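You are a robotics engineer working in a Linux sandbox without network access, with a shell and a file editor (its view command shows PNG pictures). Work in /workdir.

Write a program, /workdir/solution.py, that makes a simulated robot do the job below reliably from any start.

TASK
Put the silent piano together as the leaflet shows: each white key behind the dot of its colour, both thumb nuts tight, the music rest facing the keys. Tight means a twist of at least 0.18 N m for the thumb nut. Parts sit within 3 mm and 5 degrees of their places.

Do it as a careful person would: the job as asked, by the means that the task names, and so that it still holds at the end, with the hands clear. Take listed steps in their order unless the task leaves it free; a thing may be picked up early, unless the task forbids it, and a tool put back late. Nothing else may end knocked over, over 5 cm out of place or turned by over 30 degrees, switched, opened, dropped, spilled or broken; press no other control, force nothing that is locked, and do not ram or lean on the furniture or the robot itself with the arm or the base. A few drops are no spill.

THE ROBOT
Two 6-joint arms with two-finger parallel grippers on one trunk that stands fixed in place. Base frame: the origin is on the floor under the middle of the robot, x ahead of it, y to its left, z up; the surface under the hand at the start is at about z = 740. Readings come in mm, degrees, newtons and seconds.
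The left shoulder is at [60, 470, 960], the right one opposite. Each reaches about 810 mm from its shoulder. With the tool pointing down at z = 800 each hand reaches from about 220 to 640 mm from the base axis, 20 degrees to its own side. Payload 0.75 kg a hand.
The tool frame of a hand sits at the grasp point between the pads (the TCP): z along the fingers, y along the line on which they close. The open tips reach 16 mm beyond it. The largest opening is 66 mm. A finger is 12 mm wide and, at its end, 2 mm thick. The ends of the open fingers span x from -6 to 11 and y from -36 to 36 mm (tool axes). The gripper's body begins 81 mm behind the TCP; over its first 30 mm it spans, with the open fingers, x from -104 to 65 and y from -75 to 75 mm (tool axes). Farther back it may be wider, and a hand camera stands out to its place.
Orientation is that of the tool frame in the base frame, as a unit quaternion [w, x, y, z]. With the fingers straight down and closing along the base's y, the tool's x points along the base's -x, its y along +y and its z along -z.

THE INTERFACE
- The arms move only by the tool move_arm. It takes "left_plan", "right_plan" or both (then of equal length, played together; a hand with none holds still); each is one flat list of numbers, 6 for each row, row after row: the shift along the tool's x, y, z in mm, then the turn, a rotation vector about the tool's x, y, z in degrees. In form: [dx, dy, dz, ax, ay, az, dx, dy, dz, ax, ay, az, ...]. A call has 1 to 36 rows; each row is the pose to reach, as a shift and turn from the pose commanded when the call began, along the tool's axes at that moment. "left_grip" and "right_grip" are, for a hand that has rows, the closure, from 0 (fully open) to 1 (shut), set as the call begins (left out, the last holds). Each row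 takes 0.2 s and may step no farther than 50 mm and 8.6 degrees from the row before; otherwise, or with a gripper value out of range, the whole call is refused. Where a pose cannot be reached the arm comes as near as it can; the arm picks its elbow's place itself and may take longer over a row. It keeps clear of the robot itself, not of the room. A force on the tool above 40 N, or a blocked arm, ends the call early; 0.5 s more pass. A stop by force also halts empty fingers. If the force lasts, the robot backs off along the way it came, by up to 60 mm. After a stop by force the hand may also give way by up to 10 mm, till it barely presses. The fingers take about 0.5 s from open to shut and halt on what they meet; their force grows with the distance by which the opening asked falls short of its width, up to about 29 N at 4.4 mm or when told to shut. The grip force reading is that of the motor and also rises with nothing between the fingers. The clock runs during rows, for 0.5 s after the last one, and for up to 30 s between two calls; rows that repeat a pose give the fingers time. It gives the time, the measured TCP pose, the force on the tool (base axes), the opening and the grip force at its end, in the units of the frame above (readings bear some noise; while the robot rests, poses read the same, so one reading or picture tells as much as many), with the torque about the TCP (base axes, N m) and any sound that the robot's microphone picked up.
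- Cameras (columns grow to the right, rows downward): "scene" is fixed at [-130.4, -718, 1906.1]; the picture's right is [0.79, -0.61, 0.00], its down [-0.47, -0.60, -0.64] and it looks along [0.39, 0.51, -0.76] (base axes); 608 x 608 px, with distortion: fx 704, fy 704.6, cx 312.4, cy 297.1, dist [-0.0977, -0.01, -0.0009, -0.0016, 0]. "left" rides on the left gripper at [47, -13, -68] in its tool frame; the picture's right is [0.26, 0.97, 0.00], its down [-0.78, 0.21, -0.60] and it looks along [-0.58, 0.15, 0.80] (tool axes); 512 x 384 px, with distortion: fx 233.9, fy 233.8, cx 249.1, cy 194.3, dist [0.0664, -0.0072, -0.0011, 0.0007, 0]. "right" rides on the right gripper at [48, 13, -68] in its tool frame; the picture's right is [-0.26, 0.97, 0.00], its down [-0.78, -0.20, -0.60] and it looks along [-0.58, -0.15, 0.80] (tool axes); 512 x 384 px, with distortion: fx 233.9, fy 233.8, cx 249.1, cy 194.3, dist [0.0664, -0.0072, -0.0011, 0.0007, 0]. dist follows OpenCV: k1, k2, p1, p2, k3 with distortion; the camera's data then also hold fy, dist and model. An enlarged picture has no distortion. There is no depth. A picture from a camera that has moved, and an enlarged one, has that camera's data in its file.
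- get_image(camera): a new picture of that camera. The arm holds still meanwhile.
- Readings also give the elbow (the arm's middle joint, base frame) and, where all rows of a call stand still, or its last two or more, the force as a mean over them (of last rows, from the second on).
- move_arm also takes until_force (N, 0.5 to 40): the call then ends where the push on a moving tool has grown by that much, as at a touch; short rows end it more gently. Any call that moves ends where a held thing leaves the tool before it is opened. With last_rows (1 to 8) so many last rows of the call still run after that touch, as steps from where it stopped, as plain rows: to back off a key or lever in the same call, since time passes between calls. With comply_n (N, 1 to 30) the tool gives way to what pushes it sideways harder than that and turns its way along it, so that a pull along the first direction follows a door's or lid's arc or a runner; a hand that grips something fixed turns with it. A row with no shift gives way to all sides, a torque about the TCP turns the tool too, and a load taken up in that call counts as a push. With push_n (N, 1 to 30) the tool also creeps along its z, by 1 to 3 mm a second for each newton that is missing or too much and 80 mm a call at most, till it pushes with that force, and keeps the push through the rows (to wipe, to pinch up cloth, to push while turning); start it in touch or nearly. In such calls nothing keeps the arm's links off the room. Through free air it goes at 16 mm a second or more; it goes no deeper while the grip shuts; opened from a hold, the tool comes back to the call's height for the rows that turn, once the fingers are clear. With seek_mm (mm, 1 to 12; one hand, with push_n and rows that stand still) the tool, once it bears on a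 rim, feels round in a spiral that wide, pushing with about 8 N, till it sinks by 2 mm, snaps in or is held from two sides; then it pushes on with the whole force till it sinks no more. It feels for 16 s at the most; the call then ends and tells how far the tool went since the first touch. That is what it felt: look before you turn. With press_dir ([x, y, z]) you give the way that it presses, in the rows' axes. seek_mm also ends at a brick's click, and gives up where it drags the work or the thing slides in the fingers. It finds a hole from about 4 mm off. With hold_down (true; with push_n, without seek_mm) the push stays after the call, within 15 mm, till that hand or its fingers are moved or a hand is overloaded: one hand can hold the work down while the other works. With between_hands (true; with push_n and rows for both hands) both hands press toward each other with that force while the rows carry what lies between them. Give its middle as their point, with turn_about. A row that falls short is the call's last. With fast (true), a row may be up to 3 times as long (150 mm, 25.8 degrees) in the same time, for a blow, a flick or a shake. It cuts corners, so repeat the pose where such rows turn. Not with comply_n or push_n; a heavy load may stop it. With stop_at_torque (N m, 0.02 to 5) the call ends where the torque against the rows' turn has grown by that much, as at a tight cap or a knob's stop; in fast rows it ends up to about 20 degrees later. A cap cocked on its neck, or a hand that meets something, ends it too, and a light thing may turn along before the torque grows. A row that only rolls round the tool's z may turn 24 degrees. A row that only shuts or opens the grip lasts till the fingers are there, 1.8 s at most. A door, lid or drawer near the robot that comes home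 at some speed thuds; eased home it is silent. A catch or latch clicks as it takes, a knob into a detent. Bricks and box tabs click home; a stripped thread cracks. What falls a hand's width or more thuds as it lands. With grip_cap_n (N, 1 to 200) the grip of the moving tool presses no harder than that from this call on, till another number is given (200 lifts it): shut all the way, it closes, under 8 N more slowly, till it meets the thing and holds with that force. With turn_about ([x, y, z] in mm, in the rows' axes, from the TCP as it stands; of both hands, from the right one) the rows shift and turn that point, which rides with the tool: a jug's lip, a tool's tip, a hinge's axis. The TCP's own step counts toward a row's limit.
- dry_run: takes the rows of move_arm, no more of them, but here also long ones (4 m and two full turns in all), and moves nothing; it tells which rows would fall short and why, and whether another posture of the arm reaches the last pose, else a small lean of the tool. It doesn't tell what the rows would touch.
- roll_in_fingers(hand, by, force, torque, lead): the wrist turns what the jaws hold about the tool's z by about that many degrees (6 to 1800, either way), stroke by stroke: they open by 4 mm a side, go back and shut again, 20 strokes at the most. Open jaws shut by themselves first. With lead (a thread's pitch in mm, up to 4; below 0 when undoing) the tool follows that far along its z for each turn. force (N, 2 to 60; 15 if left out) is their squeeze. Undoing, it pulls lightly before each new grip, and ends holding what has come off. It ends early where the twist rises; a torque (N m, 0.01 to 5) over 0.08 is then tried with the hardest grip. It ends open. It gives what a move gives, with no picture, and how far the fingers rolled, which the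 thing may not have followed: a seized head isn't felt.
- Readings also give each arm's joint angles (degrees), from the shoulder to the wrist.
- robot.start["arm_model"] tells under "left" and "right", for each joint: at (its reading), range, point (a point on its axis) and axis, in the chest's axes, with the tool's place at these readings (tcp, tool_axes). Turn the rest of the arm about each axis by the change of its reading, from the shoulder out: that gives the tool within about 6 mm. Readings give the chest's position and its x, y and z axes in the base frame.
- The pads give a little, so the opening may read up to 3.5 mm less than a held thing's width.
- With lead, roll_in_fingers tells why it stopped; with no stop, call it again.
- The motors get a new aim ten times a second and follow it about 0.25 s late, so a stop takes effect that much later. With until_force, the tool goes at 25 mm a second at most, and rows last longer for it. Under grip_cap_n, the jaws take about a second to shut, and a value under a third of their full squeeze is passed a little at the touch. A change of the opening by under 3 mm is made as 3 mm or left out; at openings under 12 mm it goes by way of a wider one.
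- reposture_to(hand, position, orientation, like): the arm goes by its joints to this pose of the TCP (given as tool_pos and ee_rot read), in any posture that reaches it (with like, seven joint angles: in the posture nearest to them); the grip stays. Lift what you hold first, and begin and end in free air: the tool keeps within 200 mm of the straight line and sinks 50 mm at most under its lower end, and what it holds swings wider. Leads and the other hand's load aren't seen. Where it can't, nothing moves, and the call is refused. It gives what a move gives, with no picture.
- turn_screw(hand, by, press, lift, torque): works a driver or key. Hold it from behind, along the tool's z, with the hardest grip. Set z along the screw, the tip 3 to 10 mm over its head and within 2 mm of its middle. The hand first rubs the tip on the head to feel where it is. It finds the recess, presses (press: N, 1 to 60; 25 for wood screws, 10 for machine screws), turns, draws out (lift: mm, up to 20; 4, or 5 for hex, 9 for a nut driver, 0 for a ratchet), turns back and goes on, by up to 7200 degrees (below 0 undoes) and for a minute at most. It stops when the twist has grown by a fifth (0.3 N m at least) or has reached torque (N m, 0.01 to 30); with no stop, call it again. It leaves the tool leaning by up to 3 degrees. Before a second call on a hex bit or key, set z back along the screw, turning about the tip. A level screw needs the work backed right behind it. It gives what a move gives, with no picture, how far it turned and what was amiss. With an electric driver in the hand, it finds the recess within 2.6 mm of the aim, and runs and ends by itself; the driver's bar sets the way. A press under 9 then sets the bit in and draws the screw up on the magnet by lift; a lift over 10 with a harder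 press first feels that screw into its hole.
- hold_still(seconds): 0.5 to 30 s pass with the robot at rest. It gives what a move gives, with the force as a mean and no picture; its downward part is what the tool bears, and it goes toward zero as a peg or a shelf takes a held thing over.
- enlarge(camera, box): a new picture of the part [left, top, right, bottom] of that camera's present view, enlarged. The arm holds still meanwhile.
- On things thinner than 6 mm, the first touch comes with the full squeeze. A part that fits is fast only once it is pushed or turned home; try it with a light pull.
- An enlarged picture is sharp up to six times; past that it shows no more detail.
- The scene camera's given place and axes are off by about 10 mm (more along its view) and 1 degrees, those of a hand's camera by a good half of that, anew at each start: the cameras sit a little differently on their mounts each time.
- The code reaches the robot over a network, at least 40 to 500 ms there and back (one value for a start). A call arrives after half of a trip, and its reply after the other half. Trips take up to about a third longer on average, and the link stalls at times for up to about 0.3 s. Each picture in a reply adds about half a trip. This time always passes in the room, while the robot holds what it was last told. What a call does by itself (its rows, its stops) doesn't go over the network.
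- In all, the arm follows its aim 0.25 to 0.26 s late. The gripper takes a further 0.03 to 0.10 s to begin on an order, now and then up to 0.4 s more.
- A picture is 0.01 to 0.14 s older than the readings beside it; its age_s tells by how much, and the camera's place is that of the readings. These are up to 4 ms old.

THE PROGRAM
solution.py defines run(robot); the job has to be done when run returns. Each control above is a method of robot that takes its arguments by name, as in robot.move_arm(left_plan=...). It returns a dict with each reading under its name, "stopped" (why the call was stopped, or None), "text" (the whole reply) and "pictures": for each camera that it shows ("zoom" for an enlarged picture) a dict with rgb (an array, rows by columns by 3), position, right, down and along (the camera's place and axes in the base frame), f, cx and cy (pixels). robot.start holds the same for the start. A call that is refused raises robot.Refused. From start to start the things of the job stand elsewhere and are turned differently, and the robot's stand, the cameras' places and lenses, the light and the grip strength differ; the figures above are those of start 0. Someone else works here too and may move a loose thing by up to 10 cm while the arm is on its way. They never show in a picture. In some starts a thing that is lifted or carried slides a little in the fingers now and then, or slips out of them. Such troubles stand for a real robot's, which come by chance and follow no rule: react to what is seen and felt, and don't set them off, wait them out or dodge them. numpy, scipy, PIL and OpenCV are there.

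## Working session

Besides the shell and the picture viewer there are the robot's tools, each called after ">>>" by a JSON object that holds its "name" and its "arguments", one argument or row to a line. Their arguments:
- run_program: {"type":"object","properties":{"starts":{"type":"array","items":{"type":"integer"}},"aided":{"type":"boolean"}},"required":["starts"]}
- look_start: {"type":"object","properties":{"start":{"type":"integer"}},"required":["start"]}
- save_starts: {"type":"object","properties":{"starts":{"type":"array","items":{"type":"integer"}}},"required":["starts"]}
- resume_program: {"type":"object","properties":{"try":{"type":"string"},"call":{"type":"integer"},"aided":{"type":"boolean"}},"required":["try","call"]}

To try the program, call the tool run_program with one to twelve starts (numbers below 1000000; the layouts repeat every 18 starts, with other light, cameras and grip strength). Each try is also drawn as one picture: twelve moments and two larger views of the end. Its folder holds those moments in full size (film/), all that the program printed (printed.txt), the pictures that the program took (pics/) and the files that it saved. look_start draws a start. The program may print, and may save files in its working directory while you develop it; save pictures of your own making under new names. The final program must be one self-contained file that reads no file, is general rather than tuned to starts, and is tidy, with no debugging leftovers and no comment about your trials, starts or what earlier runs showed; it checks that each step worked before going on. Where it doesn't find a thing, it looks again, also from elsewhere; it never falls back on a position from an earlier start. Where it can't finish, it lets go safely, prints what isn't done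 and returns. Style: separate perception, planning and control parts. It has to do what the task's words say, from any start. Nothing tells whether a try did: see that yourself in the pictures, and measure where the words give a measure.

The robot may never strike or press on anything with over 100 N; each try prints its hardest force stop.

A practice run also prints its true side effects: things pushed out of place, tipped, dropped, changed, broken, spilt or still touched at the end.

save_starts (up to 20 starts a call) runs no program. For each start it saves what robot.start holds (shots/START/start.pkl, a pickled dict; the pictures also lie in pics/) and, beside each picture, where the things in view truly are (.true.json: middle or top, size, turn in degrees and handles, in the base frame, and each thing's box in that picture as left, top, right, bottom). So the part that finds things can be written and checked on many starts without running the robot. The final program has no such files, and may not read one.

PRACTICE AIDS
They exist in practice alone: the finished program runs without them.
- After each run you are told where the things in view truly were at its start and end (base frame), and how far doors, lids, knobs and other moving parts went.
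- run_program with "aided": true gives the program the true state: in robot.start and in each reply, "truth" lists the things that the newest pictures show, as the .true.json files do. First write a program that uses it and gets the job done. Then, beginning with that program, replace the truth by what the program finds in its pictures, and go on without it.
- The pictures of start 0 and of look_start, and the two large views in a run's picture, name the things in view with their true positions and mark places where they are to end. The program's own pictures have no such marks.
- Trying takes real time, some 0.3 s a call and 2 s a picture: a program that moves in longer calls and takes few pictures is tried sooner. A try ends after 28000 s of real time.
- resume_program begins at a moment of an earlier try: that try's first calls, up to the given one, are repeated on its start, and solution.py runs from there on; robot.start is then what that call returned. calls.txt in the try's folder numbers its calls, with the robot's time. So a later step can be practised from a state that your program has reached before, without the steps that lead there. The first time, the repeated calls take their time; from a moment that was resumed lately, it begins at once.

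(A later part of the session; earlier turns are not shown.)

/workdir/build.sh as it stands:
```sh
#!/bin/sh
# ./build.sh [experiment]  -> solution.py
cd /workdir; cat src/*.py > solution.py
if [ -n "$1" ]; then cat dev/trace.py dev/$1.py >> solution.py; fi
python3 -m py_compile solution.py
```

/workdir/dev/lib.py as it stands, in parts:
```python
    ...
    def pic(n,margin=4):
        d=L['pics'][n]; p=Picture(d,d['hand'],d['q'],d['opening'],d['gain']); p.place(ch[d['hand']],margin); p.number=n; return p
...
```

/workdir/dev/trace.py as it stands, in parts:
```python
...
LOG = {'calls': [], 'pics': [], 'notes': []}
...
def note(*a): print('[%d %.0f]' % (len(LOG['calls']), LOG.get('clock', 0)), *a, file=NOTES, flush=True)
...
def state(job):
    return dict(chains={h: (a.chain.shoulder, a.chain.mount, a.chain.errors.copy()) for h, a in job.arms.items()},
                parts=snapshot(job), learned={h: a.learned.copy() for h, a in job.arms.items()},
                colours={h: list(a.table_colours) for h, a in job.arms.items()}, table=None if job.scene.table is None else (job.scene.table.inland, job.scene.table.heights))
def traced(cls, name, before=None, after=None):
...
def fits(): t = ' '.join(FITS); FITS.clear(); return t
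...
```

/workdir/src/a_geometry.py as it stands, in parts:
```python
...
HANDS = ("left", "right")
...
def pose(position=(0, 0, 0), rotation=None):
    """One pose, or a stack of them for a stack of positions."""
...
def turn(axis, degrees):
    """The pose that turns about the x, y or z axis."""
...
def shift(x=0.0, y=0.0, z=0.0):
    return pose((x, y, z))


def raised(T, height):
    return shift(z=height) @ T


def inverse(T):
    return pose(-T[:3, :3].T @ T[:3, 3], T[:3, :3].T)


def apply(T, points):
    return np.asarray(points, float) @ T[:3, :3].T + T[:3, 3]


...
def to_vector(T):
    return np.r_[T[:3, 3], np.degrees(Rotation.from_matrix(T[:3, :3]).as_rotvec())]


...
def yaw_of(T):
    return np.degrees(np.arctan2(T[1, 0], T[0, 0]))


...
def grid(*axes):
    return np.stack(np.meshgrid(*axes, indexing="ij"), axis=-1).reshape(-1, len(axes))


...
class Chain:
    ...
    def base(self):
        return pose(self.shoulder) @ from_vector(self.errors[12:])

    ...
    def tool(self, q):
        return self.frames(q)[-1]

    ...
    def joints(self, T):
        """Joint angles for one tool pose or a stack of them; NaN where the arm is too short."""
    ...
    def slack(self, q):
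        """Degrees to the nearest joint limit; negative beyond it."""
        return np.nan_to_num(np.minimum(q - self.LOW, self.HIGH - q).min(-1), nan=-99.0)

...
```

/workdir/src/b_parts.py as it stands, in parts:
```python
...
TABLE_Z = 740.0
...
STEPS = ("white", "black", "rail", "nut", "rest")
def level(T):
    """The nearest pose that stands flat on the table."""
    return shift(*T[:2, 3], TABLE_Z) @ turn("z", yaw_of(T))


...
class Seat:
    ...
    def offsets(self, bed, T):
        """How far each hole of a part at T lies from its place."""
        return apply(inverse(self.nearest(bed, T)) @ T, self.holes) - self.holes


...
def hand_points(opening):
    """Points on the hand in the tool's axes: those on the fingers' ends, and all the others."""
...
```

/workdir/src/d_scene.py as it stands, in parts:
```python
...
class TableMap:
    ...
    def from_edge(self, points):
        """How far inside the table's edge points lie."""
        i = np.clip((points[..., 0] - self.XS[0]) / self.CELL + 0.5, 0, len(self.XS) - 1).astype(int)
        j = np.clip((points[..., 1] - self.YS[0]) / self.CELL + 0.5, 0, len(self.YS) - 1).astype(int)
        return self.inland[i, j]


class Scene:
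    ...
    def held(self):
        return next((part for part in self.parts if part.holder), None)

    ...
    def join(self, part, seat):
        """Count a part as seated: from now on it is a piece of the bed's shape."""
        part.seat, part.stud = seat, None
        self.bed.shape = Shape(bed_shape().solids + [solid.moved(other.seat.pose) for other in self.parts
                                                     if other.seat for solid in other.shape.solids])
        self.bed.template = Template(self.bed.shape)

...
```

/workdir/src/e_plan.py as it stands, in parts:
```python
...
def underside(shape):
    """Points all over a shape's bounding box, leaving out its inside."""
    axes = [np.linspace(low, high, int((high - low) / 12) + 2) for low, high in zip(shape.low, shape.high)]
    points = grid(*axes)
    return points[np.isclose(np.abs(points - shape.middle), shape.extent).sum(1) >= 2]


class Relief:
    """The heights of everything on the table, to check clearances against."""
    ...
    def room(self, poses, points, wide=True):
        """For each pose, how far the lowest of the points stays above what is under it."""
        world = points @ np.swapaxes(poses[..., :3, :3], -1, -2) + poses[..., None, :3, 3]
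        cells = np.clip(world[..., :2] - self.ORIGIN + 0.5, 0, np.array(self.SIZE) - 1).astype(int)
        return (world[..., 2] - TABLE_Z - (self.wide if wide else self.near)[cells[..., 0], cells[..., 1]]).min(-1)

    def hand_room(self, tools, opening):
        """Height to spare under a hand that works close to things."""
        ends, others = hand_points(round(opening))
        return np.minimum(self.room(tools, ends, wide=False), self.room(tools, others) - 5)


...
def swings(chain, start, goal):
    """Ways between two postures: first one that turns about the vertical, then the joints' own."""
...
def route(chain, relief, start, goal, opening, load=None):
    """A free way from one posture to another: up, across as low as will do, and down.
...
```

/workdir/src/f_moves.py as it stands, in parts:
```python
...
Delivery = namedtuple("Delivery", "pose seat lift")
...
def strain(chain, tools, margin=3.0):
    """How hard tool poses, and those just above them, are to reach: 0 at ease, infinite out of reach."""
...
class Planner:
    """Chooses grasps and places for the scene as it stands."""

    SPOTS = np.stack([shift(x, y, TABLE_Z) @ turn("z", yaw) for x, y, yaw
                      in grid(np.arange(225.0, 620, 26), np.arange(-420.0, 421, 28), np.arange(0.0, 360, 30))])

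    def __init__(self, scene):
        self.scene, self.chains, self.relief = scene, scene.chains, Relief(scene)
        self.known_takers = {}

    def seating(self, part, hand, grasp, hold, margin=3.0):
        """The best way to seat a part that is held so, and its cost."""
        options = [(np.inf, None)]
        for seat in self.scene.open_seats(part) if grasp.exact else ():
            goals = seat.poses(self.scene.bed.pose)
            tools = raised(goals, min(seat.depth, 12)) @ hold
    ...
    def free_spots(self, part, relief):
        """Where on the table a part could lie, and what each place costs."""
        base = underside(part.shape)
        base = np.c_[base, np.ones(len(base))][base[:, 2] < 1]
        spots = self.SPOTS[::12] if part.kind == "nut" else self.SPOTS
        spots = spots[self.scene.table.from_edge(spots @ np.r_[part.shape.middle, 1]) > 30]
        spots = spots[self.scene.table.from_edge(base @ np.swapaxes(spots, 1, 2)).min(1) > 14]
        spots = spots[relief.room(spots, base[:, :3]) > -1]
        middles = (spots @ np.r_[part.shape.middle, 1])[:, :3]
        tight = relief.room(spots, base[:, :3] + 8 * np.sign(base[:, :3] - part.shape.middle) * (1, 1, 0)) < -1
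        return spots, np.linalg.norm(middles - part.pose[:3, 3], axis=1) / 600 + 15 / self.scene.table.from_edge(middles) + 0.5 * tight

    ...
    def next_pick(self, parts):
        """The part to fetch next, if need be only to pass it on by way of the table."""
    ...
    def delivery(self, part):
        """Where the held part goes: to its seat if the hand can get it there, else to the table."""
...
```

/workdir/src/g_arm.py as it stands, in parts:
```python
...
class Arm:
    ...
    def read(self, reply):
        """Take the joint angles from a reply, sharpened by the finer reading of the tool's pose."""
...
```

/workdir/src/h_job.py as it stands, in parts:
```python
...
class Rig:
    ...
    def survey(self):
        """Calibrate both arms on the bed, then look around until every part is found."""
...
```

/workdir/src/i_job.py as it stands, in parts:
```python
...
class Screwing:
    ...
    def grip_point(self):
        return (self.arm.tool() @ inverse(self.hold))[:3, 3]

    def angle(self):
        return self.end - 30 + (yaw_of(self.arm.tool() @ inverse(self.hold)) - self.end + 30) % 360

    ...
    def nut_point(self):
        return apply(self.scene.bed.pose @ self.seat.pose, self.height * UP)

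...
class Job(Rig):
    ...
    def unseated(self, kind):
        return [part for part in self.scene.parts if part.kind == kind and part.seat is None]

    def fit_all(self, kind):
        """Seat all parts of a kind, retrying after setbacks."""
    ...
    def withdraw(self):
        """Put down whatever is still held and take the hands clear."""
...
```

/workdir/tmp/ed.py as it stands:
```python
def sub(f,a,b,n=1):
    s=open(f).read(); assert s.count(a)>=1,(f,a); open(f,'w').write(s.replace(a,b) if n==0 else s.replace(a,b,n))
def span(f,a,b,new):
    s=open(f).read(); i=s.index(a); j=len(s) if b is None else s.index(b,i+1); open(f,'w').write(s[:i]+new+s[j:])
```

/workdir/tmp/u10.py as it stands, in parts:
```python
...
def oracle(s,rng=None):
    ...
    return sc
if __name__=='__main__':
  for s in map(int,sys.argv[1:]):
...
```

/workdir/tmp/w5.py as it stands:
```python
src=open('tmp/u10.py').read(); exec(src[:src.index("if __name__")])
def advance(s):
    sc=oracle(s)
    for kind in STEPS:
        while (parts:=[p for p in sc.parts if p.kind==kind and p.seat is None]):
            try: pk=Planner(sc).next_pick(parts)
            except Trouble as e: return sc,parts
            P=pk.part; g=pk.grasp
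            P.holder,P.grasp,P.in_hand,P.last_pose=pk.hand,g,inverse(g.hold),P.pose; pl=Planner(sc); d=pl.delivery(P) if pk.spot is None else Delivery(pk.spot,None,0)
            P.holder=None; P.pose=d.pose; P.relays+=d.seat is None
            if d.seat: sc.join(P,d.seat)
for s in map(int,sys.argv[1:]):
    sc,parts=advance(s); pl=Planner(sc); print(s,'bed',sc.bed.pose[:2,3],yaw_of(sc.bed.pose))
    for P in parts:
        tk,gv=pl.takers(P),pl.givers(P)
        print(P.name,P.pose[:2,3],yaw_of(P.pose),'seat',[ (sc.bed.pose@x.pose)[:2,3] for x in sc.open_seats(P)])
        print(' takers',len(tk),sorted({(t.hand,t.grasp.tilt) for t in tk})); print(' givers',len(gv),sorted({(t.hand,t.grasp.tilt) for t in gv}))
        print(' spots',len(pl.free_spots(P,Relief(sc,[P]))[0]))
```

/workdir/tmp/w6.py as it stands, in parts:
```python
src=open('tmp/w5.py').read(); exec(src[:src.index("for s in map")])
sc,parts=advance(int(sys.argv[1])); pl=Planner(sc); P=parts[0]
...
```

View /workdir/tmp/v.png

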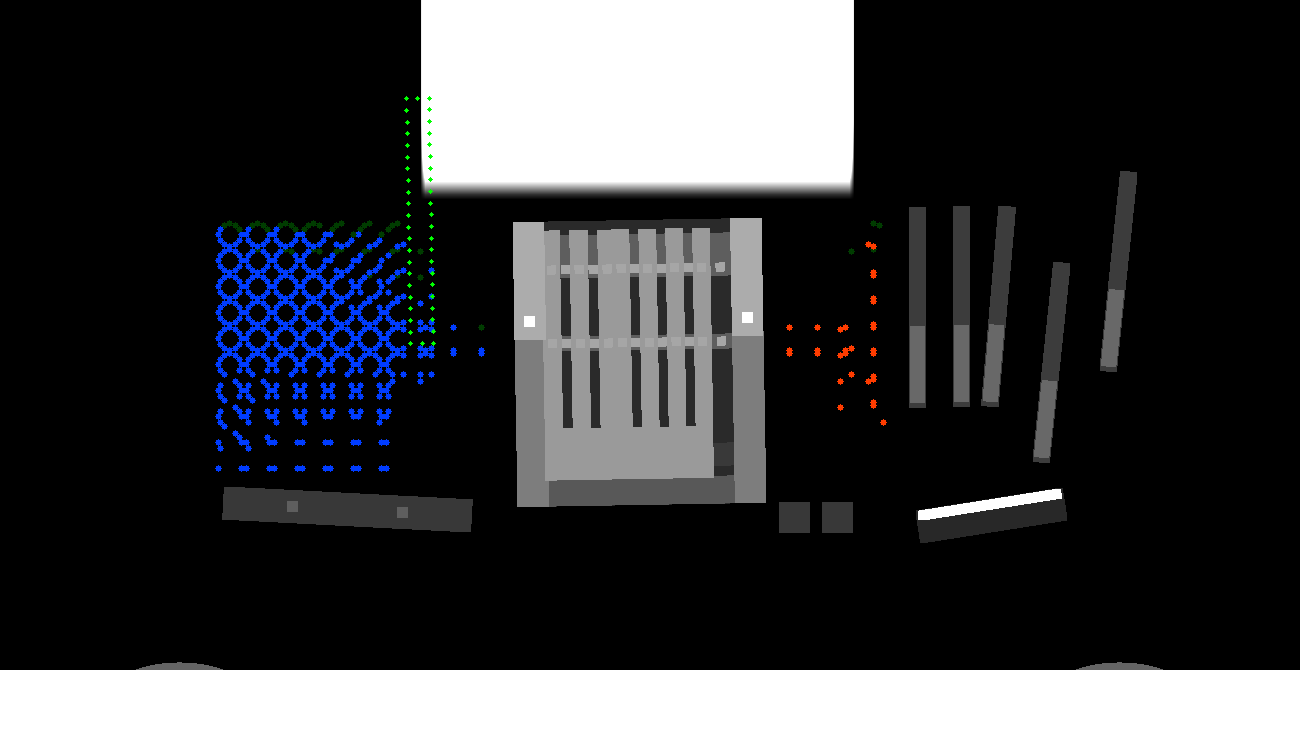

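```bash
cd /workdir; cat > tmp/p.py <<'EOF'
exec(open('tmp/ed.py').read())
sub('src/e_plan.py','''                      in grid(np.arange(225.0, 620, 26), np.arange(-420.0, 421, 28), np.arange(0.0, 360, 30))])
''','''                      in grid(np.arange(225.0, 620, 26), np.arange(-420.0, 421, 28), np.arange(0.0, 360, 30))])
    BESIDE_BED = np.stack([turn("z", side) @ shift(x, y) @ turn("z", yaw) for side, x, y, yaw
                           in grid((0, 180), np.arange(-160.0, 161, 20), np.arange(156.0, 200, 5), (0, 90, 180, 270))])
''')
span('src/e_plan.py','''        spots = self.SPOTS[::12] if''','''        spots = spots[relief.room(spots, base[:, :3]) > -1]''','''        spots = self.SPOTS[::12] if part.kind == "nut" else np.concatenate([self.SPOTS, level(self.scene.bed.pose) @ self.BESIDE_BED])
        spots = spots[self.scene.table.from_edge(spots @ np.r_[part.shape.middle, 1]) > 20]
        spots = spots[self.scene.table.from_edge(base @ np.swapaxes(spots, 1, 2)).min(1) > 6]
''')
EOF
cat tmp/ed.py; python3 tmp/p.py; sed -n '/def free_spots/,/def relay/p' src/e_plan.py
cat > dev/e9.py <<'EOF'
traced(Scene, 'follow_bed', lambda s, pic: s.bed.pose, lambda s, b, r, pic: note('  bed pic', pic.number, to_vector(inverse(b) @ s.bed.pose), fits()))
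traced(Scene, 'height_on_stud', None, lambda s, b, r, pic, nut, h: note('  on_stud pic', pic.number, r, 'thought %.1f' % h, nut.stud.offsets(s.bed.pose, nut.pose).ravel(), fits()))
traced(Screwing, 'start', lambda s: note('SCREW start stroke', s.stroke, 'end', s.end, 'tilt', s.nut.grasp.tilt))
traced(Screwing, 'check_on_stud', None, lambda s, b, r: note('  on stud', s.seat.offsets(s.scene.bed.pose, s.nut.pose).ravel()))
traced(Screwing, 'twist', lambda s, *a, **k: (s.grip_point(), s.angle()), lambda s, b, r, c, by, move, *a, **k: note('  twist', by, 'stop', r, 'turned %.0f' % (s.angle() - b[1]), 'from', b[0] - s.nut_point(), 'dragged', s.grip_point() - b[0], 'pull', move, 'h %.1f' % s.height))
traced(Screwing, 'regrip'); traced(Screwing, 'tighten')
traced(Job, 'recover', lambda s: note('RECOVER'))
traced(Scene, 'join', lambda s, p, seat: note('SEATED', p.name))
def main(job):
    job.survey(); LOG['surveyed'] = state(job); note('SURVEYED', [(p.name[:3], None if p.pose is None else p.pose[:2, 3].round().tolist()) for p in job.scene.parts]); out = ['survey %.0f' % LOG['clock']]
    for kind in STEPS:
        try: job.fit_all(kind); out.append('%s %.0f' % (kind, LOG['clock']))
        except (Trouble, job.robot.Refused) as e:
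            out.append('%s FAILED (%d left) %s %.0f' % (kind, len(job.unseated(kind)), e, LOG['clock'])); note(out[-1])
            if kind in ('rail',) or job.scene.held(): break
    print('; '.join(out)); job.withdraw()
EOF
./build.sh e9 && time python3 tmp/u10.py 2 3 6 10 11
```

```text
def sub(f,a,b,n=1):
    s=open(f).read(); assert s.count(a)>=1,(f,a); open(f,'w').write(s.replace(a,b) if n==0 else s.replace(a,b,n))
def span(f,a,b,new):
    s=open(f).read(); i=s.index(a); j=len(s) if b is None else s.index(b,i+1); open(f,'w').write(s[:i]+new+s[j:])
2 [487.  10.] 5s 8 TROUBLE no hand can get the pink key to its place
3 [365. -41.] 11s 21 nut:r3/0 0.0 e84 | TROUBLE no hand can get the thumb nut to its place
6 [361.  49.] 10s 19 nut:r3/0 0.0 e83 | TROUBLE no hand can get the thumb nut to its place
10 [402. -89.] 12s 21 pin*:l38/22 2.4 e71 NOROUTE | nut:r3/0 0.0 e86 | nut:r0/-14 4.0 e42 | mus:r0/15 0.0 e69
11 [361. -64.] 11s 21 gre:r54/12 0.5 e66 NOROUTE | nut:r3/0 0.1 e92 | nut:r0/-26 5.8 e52 | mus:r0/15 0.0 e74Traceback (most recent call last):
  File "/workdir/tmp/p.py", line 2, in <module>
    sub('src/e_plan.py','''                      in grid(np.arange(225.0, 620, 26), np.arange(-420.0, 421, 28), np.arange(0.0, 360, 30))])
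    ~~~^^^^^^^^^^^^^^^^^^^^^^^^^^^^^^^^^^^^^^^^^^^^^^^^^^^^^^^^^^^^^^^^^^^^^^^^^^^^^^^^^^^^^^^^^^^^^^^^^^^^^^^^^^^^^^^^^^^^^^^^^^^^^^^^^^^
    ''','''                      in grid(np.arange(225.0, 620, 26), np.arange(-420.0, 421, 28), np.arange(0.0, 360, 30))])
    ^^^^^^^^^^^^^^^^^^^^^^^^^^^^^^^^^^^^^^^^^^^^^^^^^^^^^^^^^^^^^^^^^^^^^^^^^^^^^^^^^^^^^^^^^^^^^^^^^^^^^^^^^^^^^^^^^^^^^^
        BESIDE_BED = np.stack([turn("z", side) @ shift(x, y) @ turn("z", yaw) for side, x, y, yaw
        ^^^^^^^^^^^^^^^^^^^^^^^^^^^^^^^^^^^^^^^^^^^^^^^^^^^^^^^^^^^^^^^^^^^^^^^^^^^^^^^^^^^^^^^^^
                               in grid((0, 180), np.arange(-160.0, 161, 20), np.arange(156.0, 200, 5), (0, 90, 180, 270))])
                               ^^^^^^^^^^^^^^^^^^^^^^^^^^^^^^^^^^^^^^^^^^^^^^^^^^^^^^^^^^^^^^^^^^^^^^^^^^^^^^^^^^^^^^^^^^^^
    ''')
    ^^^^
  File "<string>", line 2, in sub
AssertionError: ('src/e_plan.py', '                      in grid(np.arange(225.0, 620, 26), np.arange(-420.0, 421, 28), np.arange(0.0, 360, 30))])\n')

real	0m50.447s
user	0m50.171s
sys	0m0.643s
```

```bash
cd /workdir; sed -i "s#src/e_plan.py#src/f_moves.py#g" tmp/p.py; python3 tmp/p.py; ./build.sh e9 && time python3 tmp/u10.py 2; cat > tmp/w7.py <<'EOF'
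src=open('tmp/w5.py').read(); exec(src[:src.index("for s in map")])
sc,parts=advance(int(sys.argv[1])); pl=Planner(sc); P=parts[0]; rel=Relief(sc,[P]); print(P.pose[:2,3],sc.bed.pose[:2,3])
for g in P.grasps:
    T=P.pose@g.hold; r=rel.hand_room(T,g.opening); st=[strain(sc.chains[h],T) for h in HANDS]
    if r>-8 or np.isfinite(st).any() and g.tilt in(0,-20): print(int(yaw_of(g.hold)),g.tilt,'room %.0f'%r,np.array(st),[sc.chains[h].joints(T).round() for h in HANDS if np.isfinite(sc.chains[h].joints(T)).all()][-1:])
EOF
python3 tmp/w7.py 6 | head -50
```

```text
2 [487.  10.] 12s 23 pin*:l-20/12 3.0 e52 NOROUTE | nut:r0/-8 2.4 e41 | nut*:r0/0 8.4 e101 | nut*:l1/-37 4.7 e49 | nut:l3/0 0.8 e37 | mus:r0/52 1.1 e45
[232. -86.] [361.  49.]
0 0 room -40 [0.73 0.  ] [array([  66.,   34.,  103.,   -0.,   43., -114.])]
0 -20 room -40 [inf  0.] [array([  58.,   39.,   94.,   20.,   59., -134.])]
29 0 room -40 [0.73 0.  ] [array([  66.,   34.,  103.,   -0.,   43., -144.])]
29 -20 room -37 [0.3 0. ] [array([  61.,   43.,   87.,   11.,   68., -155.])]
59 0 room -36 [0.73  inf] [array([  66.,   34.,  103.,   -0.,   43., -174.])]
59 -20 room -30 [ 0. inf] [array([  65.,   45.,   83.,    2.,   72., -176.])]
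90 0 room -14 [0.73 0.  ] [array([ 66.,  34., 103.,  -0.,  43., 156.])]
90 -20 room -22 [0.   0.17] [array([ 69.,  44.,  85.,  -7.,  70., 163.])]
119 0 room -36 [0.73 0.  ] [array([ 66.,  34., 103.,  -0.,  43., 126.])]
119 -20 room -45 [0. 0.] [array([ 73.,  41.,  91., -16.,  63., 142.])]
150 0 room -40 [0.73 0.  ] [array([ 66.,  34., 103.,  -0.,  43.,  96.])]
150 -20 room -45 [0. 0.] [array([ 75.,  37., 100., -25.,  52., 122.])]
180 0 room -40 [0.73 0.  ] [array([ 66.,  34., 103.,   0.,  43.,  66.])]
180 -20 room -40 [0.18 0.  ] [array([ 75.,  32., 109., -32.,  38., 101.])]
-149 0 room -34 [0.73 0.  ] [array([ 66.,  34., 103.,   0.,  43.,  36.])]
-149 -20 room -45 [ inf 0.13] [array([ 72.,  29., 117., -35.,  24.,  73.])]
-120 0 room -36 [0.73 0.  ] [array([ 66.,  34., 103.,   0.,  43.,   6.])]
-90 0 room -14 [0.9 0. ] [array([ 66.,  34., 103.,   0.,  43., -24.])]
-90 -20 room -22 [ inf 0.62] [array([ 61.,  28., 119.,  31.,  19., -57.])]
-59 0 room -36 [1.32 0.  ] [array([ 66.,  34., 103.,   0.,  43., -54.])]
-59 -20 room -16 [inf  0.] [array([ 57.,  31., 112.,  35.,  32., -91.])]
-30 0 room -37 [0.73 0.  ] [array([ 66.,  34., 103.,   0.,  43., -84.])]
-30 -20 room -37 [inf  0.] [array([  56.,   35.,  104.,   28.,   47., -114.])]
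real	0m12.886s
user	0m12.636s
sys	0m0.360s
```

```bash
cd /workdir; cat > tmp/w8.py <<'EOF'
src=open('tmp/u10.py').read(); exec(src[:src.index("if __name__")])
def advance(s):
    sc=oracle(s)
    for kind in STEPS:
        while (parts:=[p for p in sc.parts if p.kind==kind and p.seat is None]):
            pk=Planner(sc).next_pick(parts); P=pk.part; g=pk.grasp; c=sc.chains[pk.hand]; q0=c.joints(P.pose@g.hold)
            P.holder,P.grasp,P.in_hand,P.last_pose=pk.hand,g,inverse(g.hold),P.pose; pl=Planner(sc); d=pl.delivery(P) if pk.spot is None else Delivery(pk.spot,None,0)
            q1=c.joints(raised(d.pose,(d.seat.depth if d.seat else 0)+12)@g.hold); r=route(c,pl.relief,q0,q1,g.width,P)
            if r is None: return sc,P,c,q0,q1,pl,d
            P.holder=None; P.pose=d.pose; P.relays+=d.seat is None
            if d.seat: sc.join(P,d.seat)
for s in map(int,sys.argv[1:]):
    sc,P,c,q0,q1,pl,d=advance(s); print(s,P.name,P.holder,'from',P.pose[:2,3],yaw_of(P.pose),'to',d.pose[:2,3],yaw_of(d.pose),q0.round(),q1.round(),'bed',sc.bed.pose[:2,3])
    pts=np.concatenate([*hand_points(round(P.grasp.width)),apply(P.in_hand,underside(P.shape))])
    for h in (40,70,100,140):
        a,b=[c.joints(shift(z=TABLE_Z+h+5-T[2,3])@T) for T in (c.tool(q0),c.tool(q1))]
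        if np.isnan([a,b]).any(): print(h,'nan'); continue
        for way in swings(c,a,b):
            if np.isnan(way).any(): print(h,' nan'); continue
            tools=np.stack([c.tool(q) for q in way]); inl=sc.table.from_edge((tools@P.in_hand@np.r_[P.shape.middle,1])[:,:3]); rm=pl.relief.room(tools,pts)
            print(h,'slack %.0f room %.0f at %d/%d'%(c.slack(way).min(),rm.min(),rm.argmin(),len(rm)),'inland',inl[0],inl.min(),inl[-1])
EOF
python3 tmp/w8.py 2 10 11
```

```text
2 pink key left from [640.5 230.2] -89.0 to [315.33  47.01] 0.9999999999999875 [-25.  58.  53.   6.  58. 151.] [-62.  54.  59.   5.  78.  25.] bed [487.  10.]
40 slack 13 room -279 at 1/33 inland 330.0 25.0 25.0
40 slack 12 room -284 at 2/33 inland 330.0 25.0 25.0
70 slack 15 room -249 at 0/33 inland 330.0 25.0 25.0
70 slack 14 room -254 at 2/33 inland 330.0 25.0 25.0
100 slack 17 room -219 at 1/33 inland 330.0 25.0 25.0
100 slack 17 room -224 at 2/33 inland 330.0 25.0 25.0
140 slack 19 room -179 at 1/33 inland 330.0 25.0 25.0
140 slack 18 room -184 at 2/33 inland 330.0 25.0 25.0
10 pink key left from [502.47 123.2 ] -94.0 to [381. 140.] -59.99999999999999 [-41.  50.  71.  20.  42. 130.] [-51.  37.  95.  30.  48.  78.] bed [402. -89.]
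40 slack 21 room -154 at 0/15 inland 295.0 180.0 180.0
40 slack 21 room -152 at 0/15 inland 290.0 180.0 180.0
70 slack 24 room -124 at 0/14 inland 295.0 180.0 180.0
70 slack 24 room -118 at 0/14 inland 290.0 180.0 180.0
100 slack 27 room -94 at 0/14 inland 295.0 180.0 180.0
100 slack 27 room -87 at 0/14 inland 290.0 180.0 180.0
140 slack 30 room -54 at 0/14 inland 295.0 180.0 180.0
140 slack 30 room -47 at 0/14 inland 290.0 180.0 180.0
11 green key right from [ 445.5  -263.97] 90.0 to [381.   -47.21] -90.0 [ 28.  35. 100.   7.  56.  24.] [  52.   46.   66.  -11.   61. -123.] bed [361. -64.]
40 slack 19 room -207 at 0/38 inland 265.0 180.0 180.0
40 slack 19 room -224 at 1/38 inland 270.0 180.0 180.0
70 slack 22 room -177 at 0/38 inland 265.0 180.0 180.0
70 slack 22 room -194 at 1/38 inland 270.0 180.0 180.0
100 slack 24 room -147 at 0/39 inland 265.0 180.0 180.0
100 slack 24 room -164 at 1/39 inland 270.0 180.0 180.0
140 slack 27 room -107 at 0/39 inland 265.0 180.0 180.0
140 slack 27 room -126 at 2/39 inland 270.0 180.0 180.0
```

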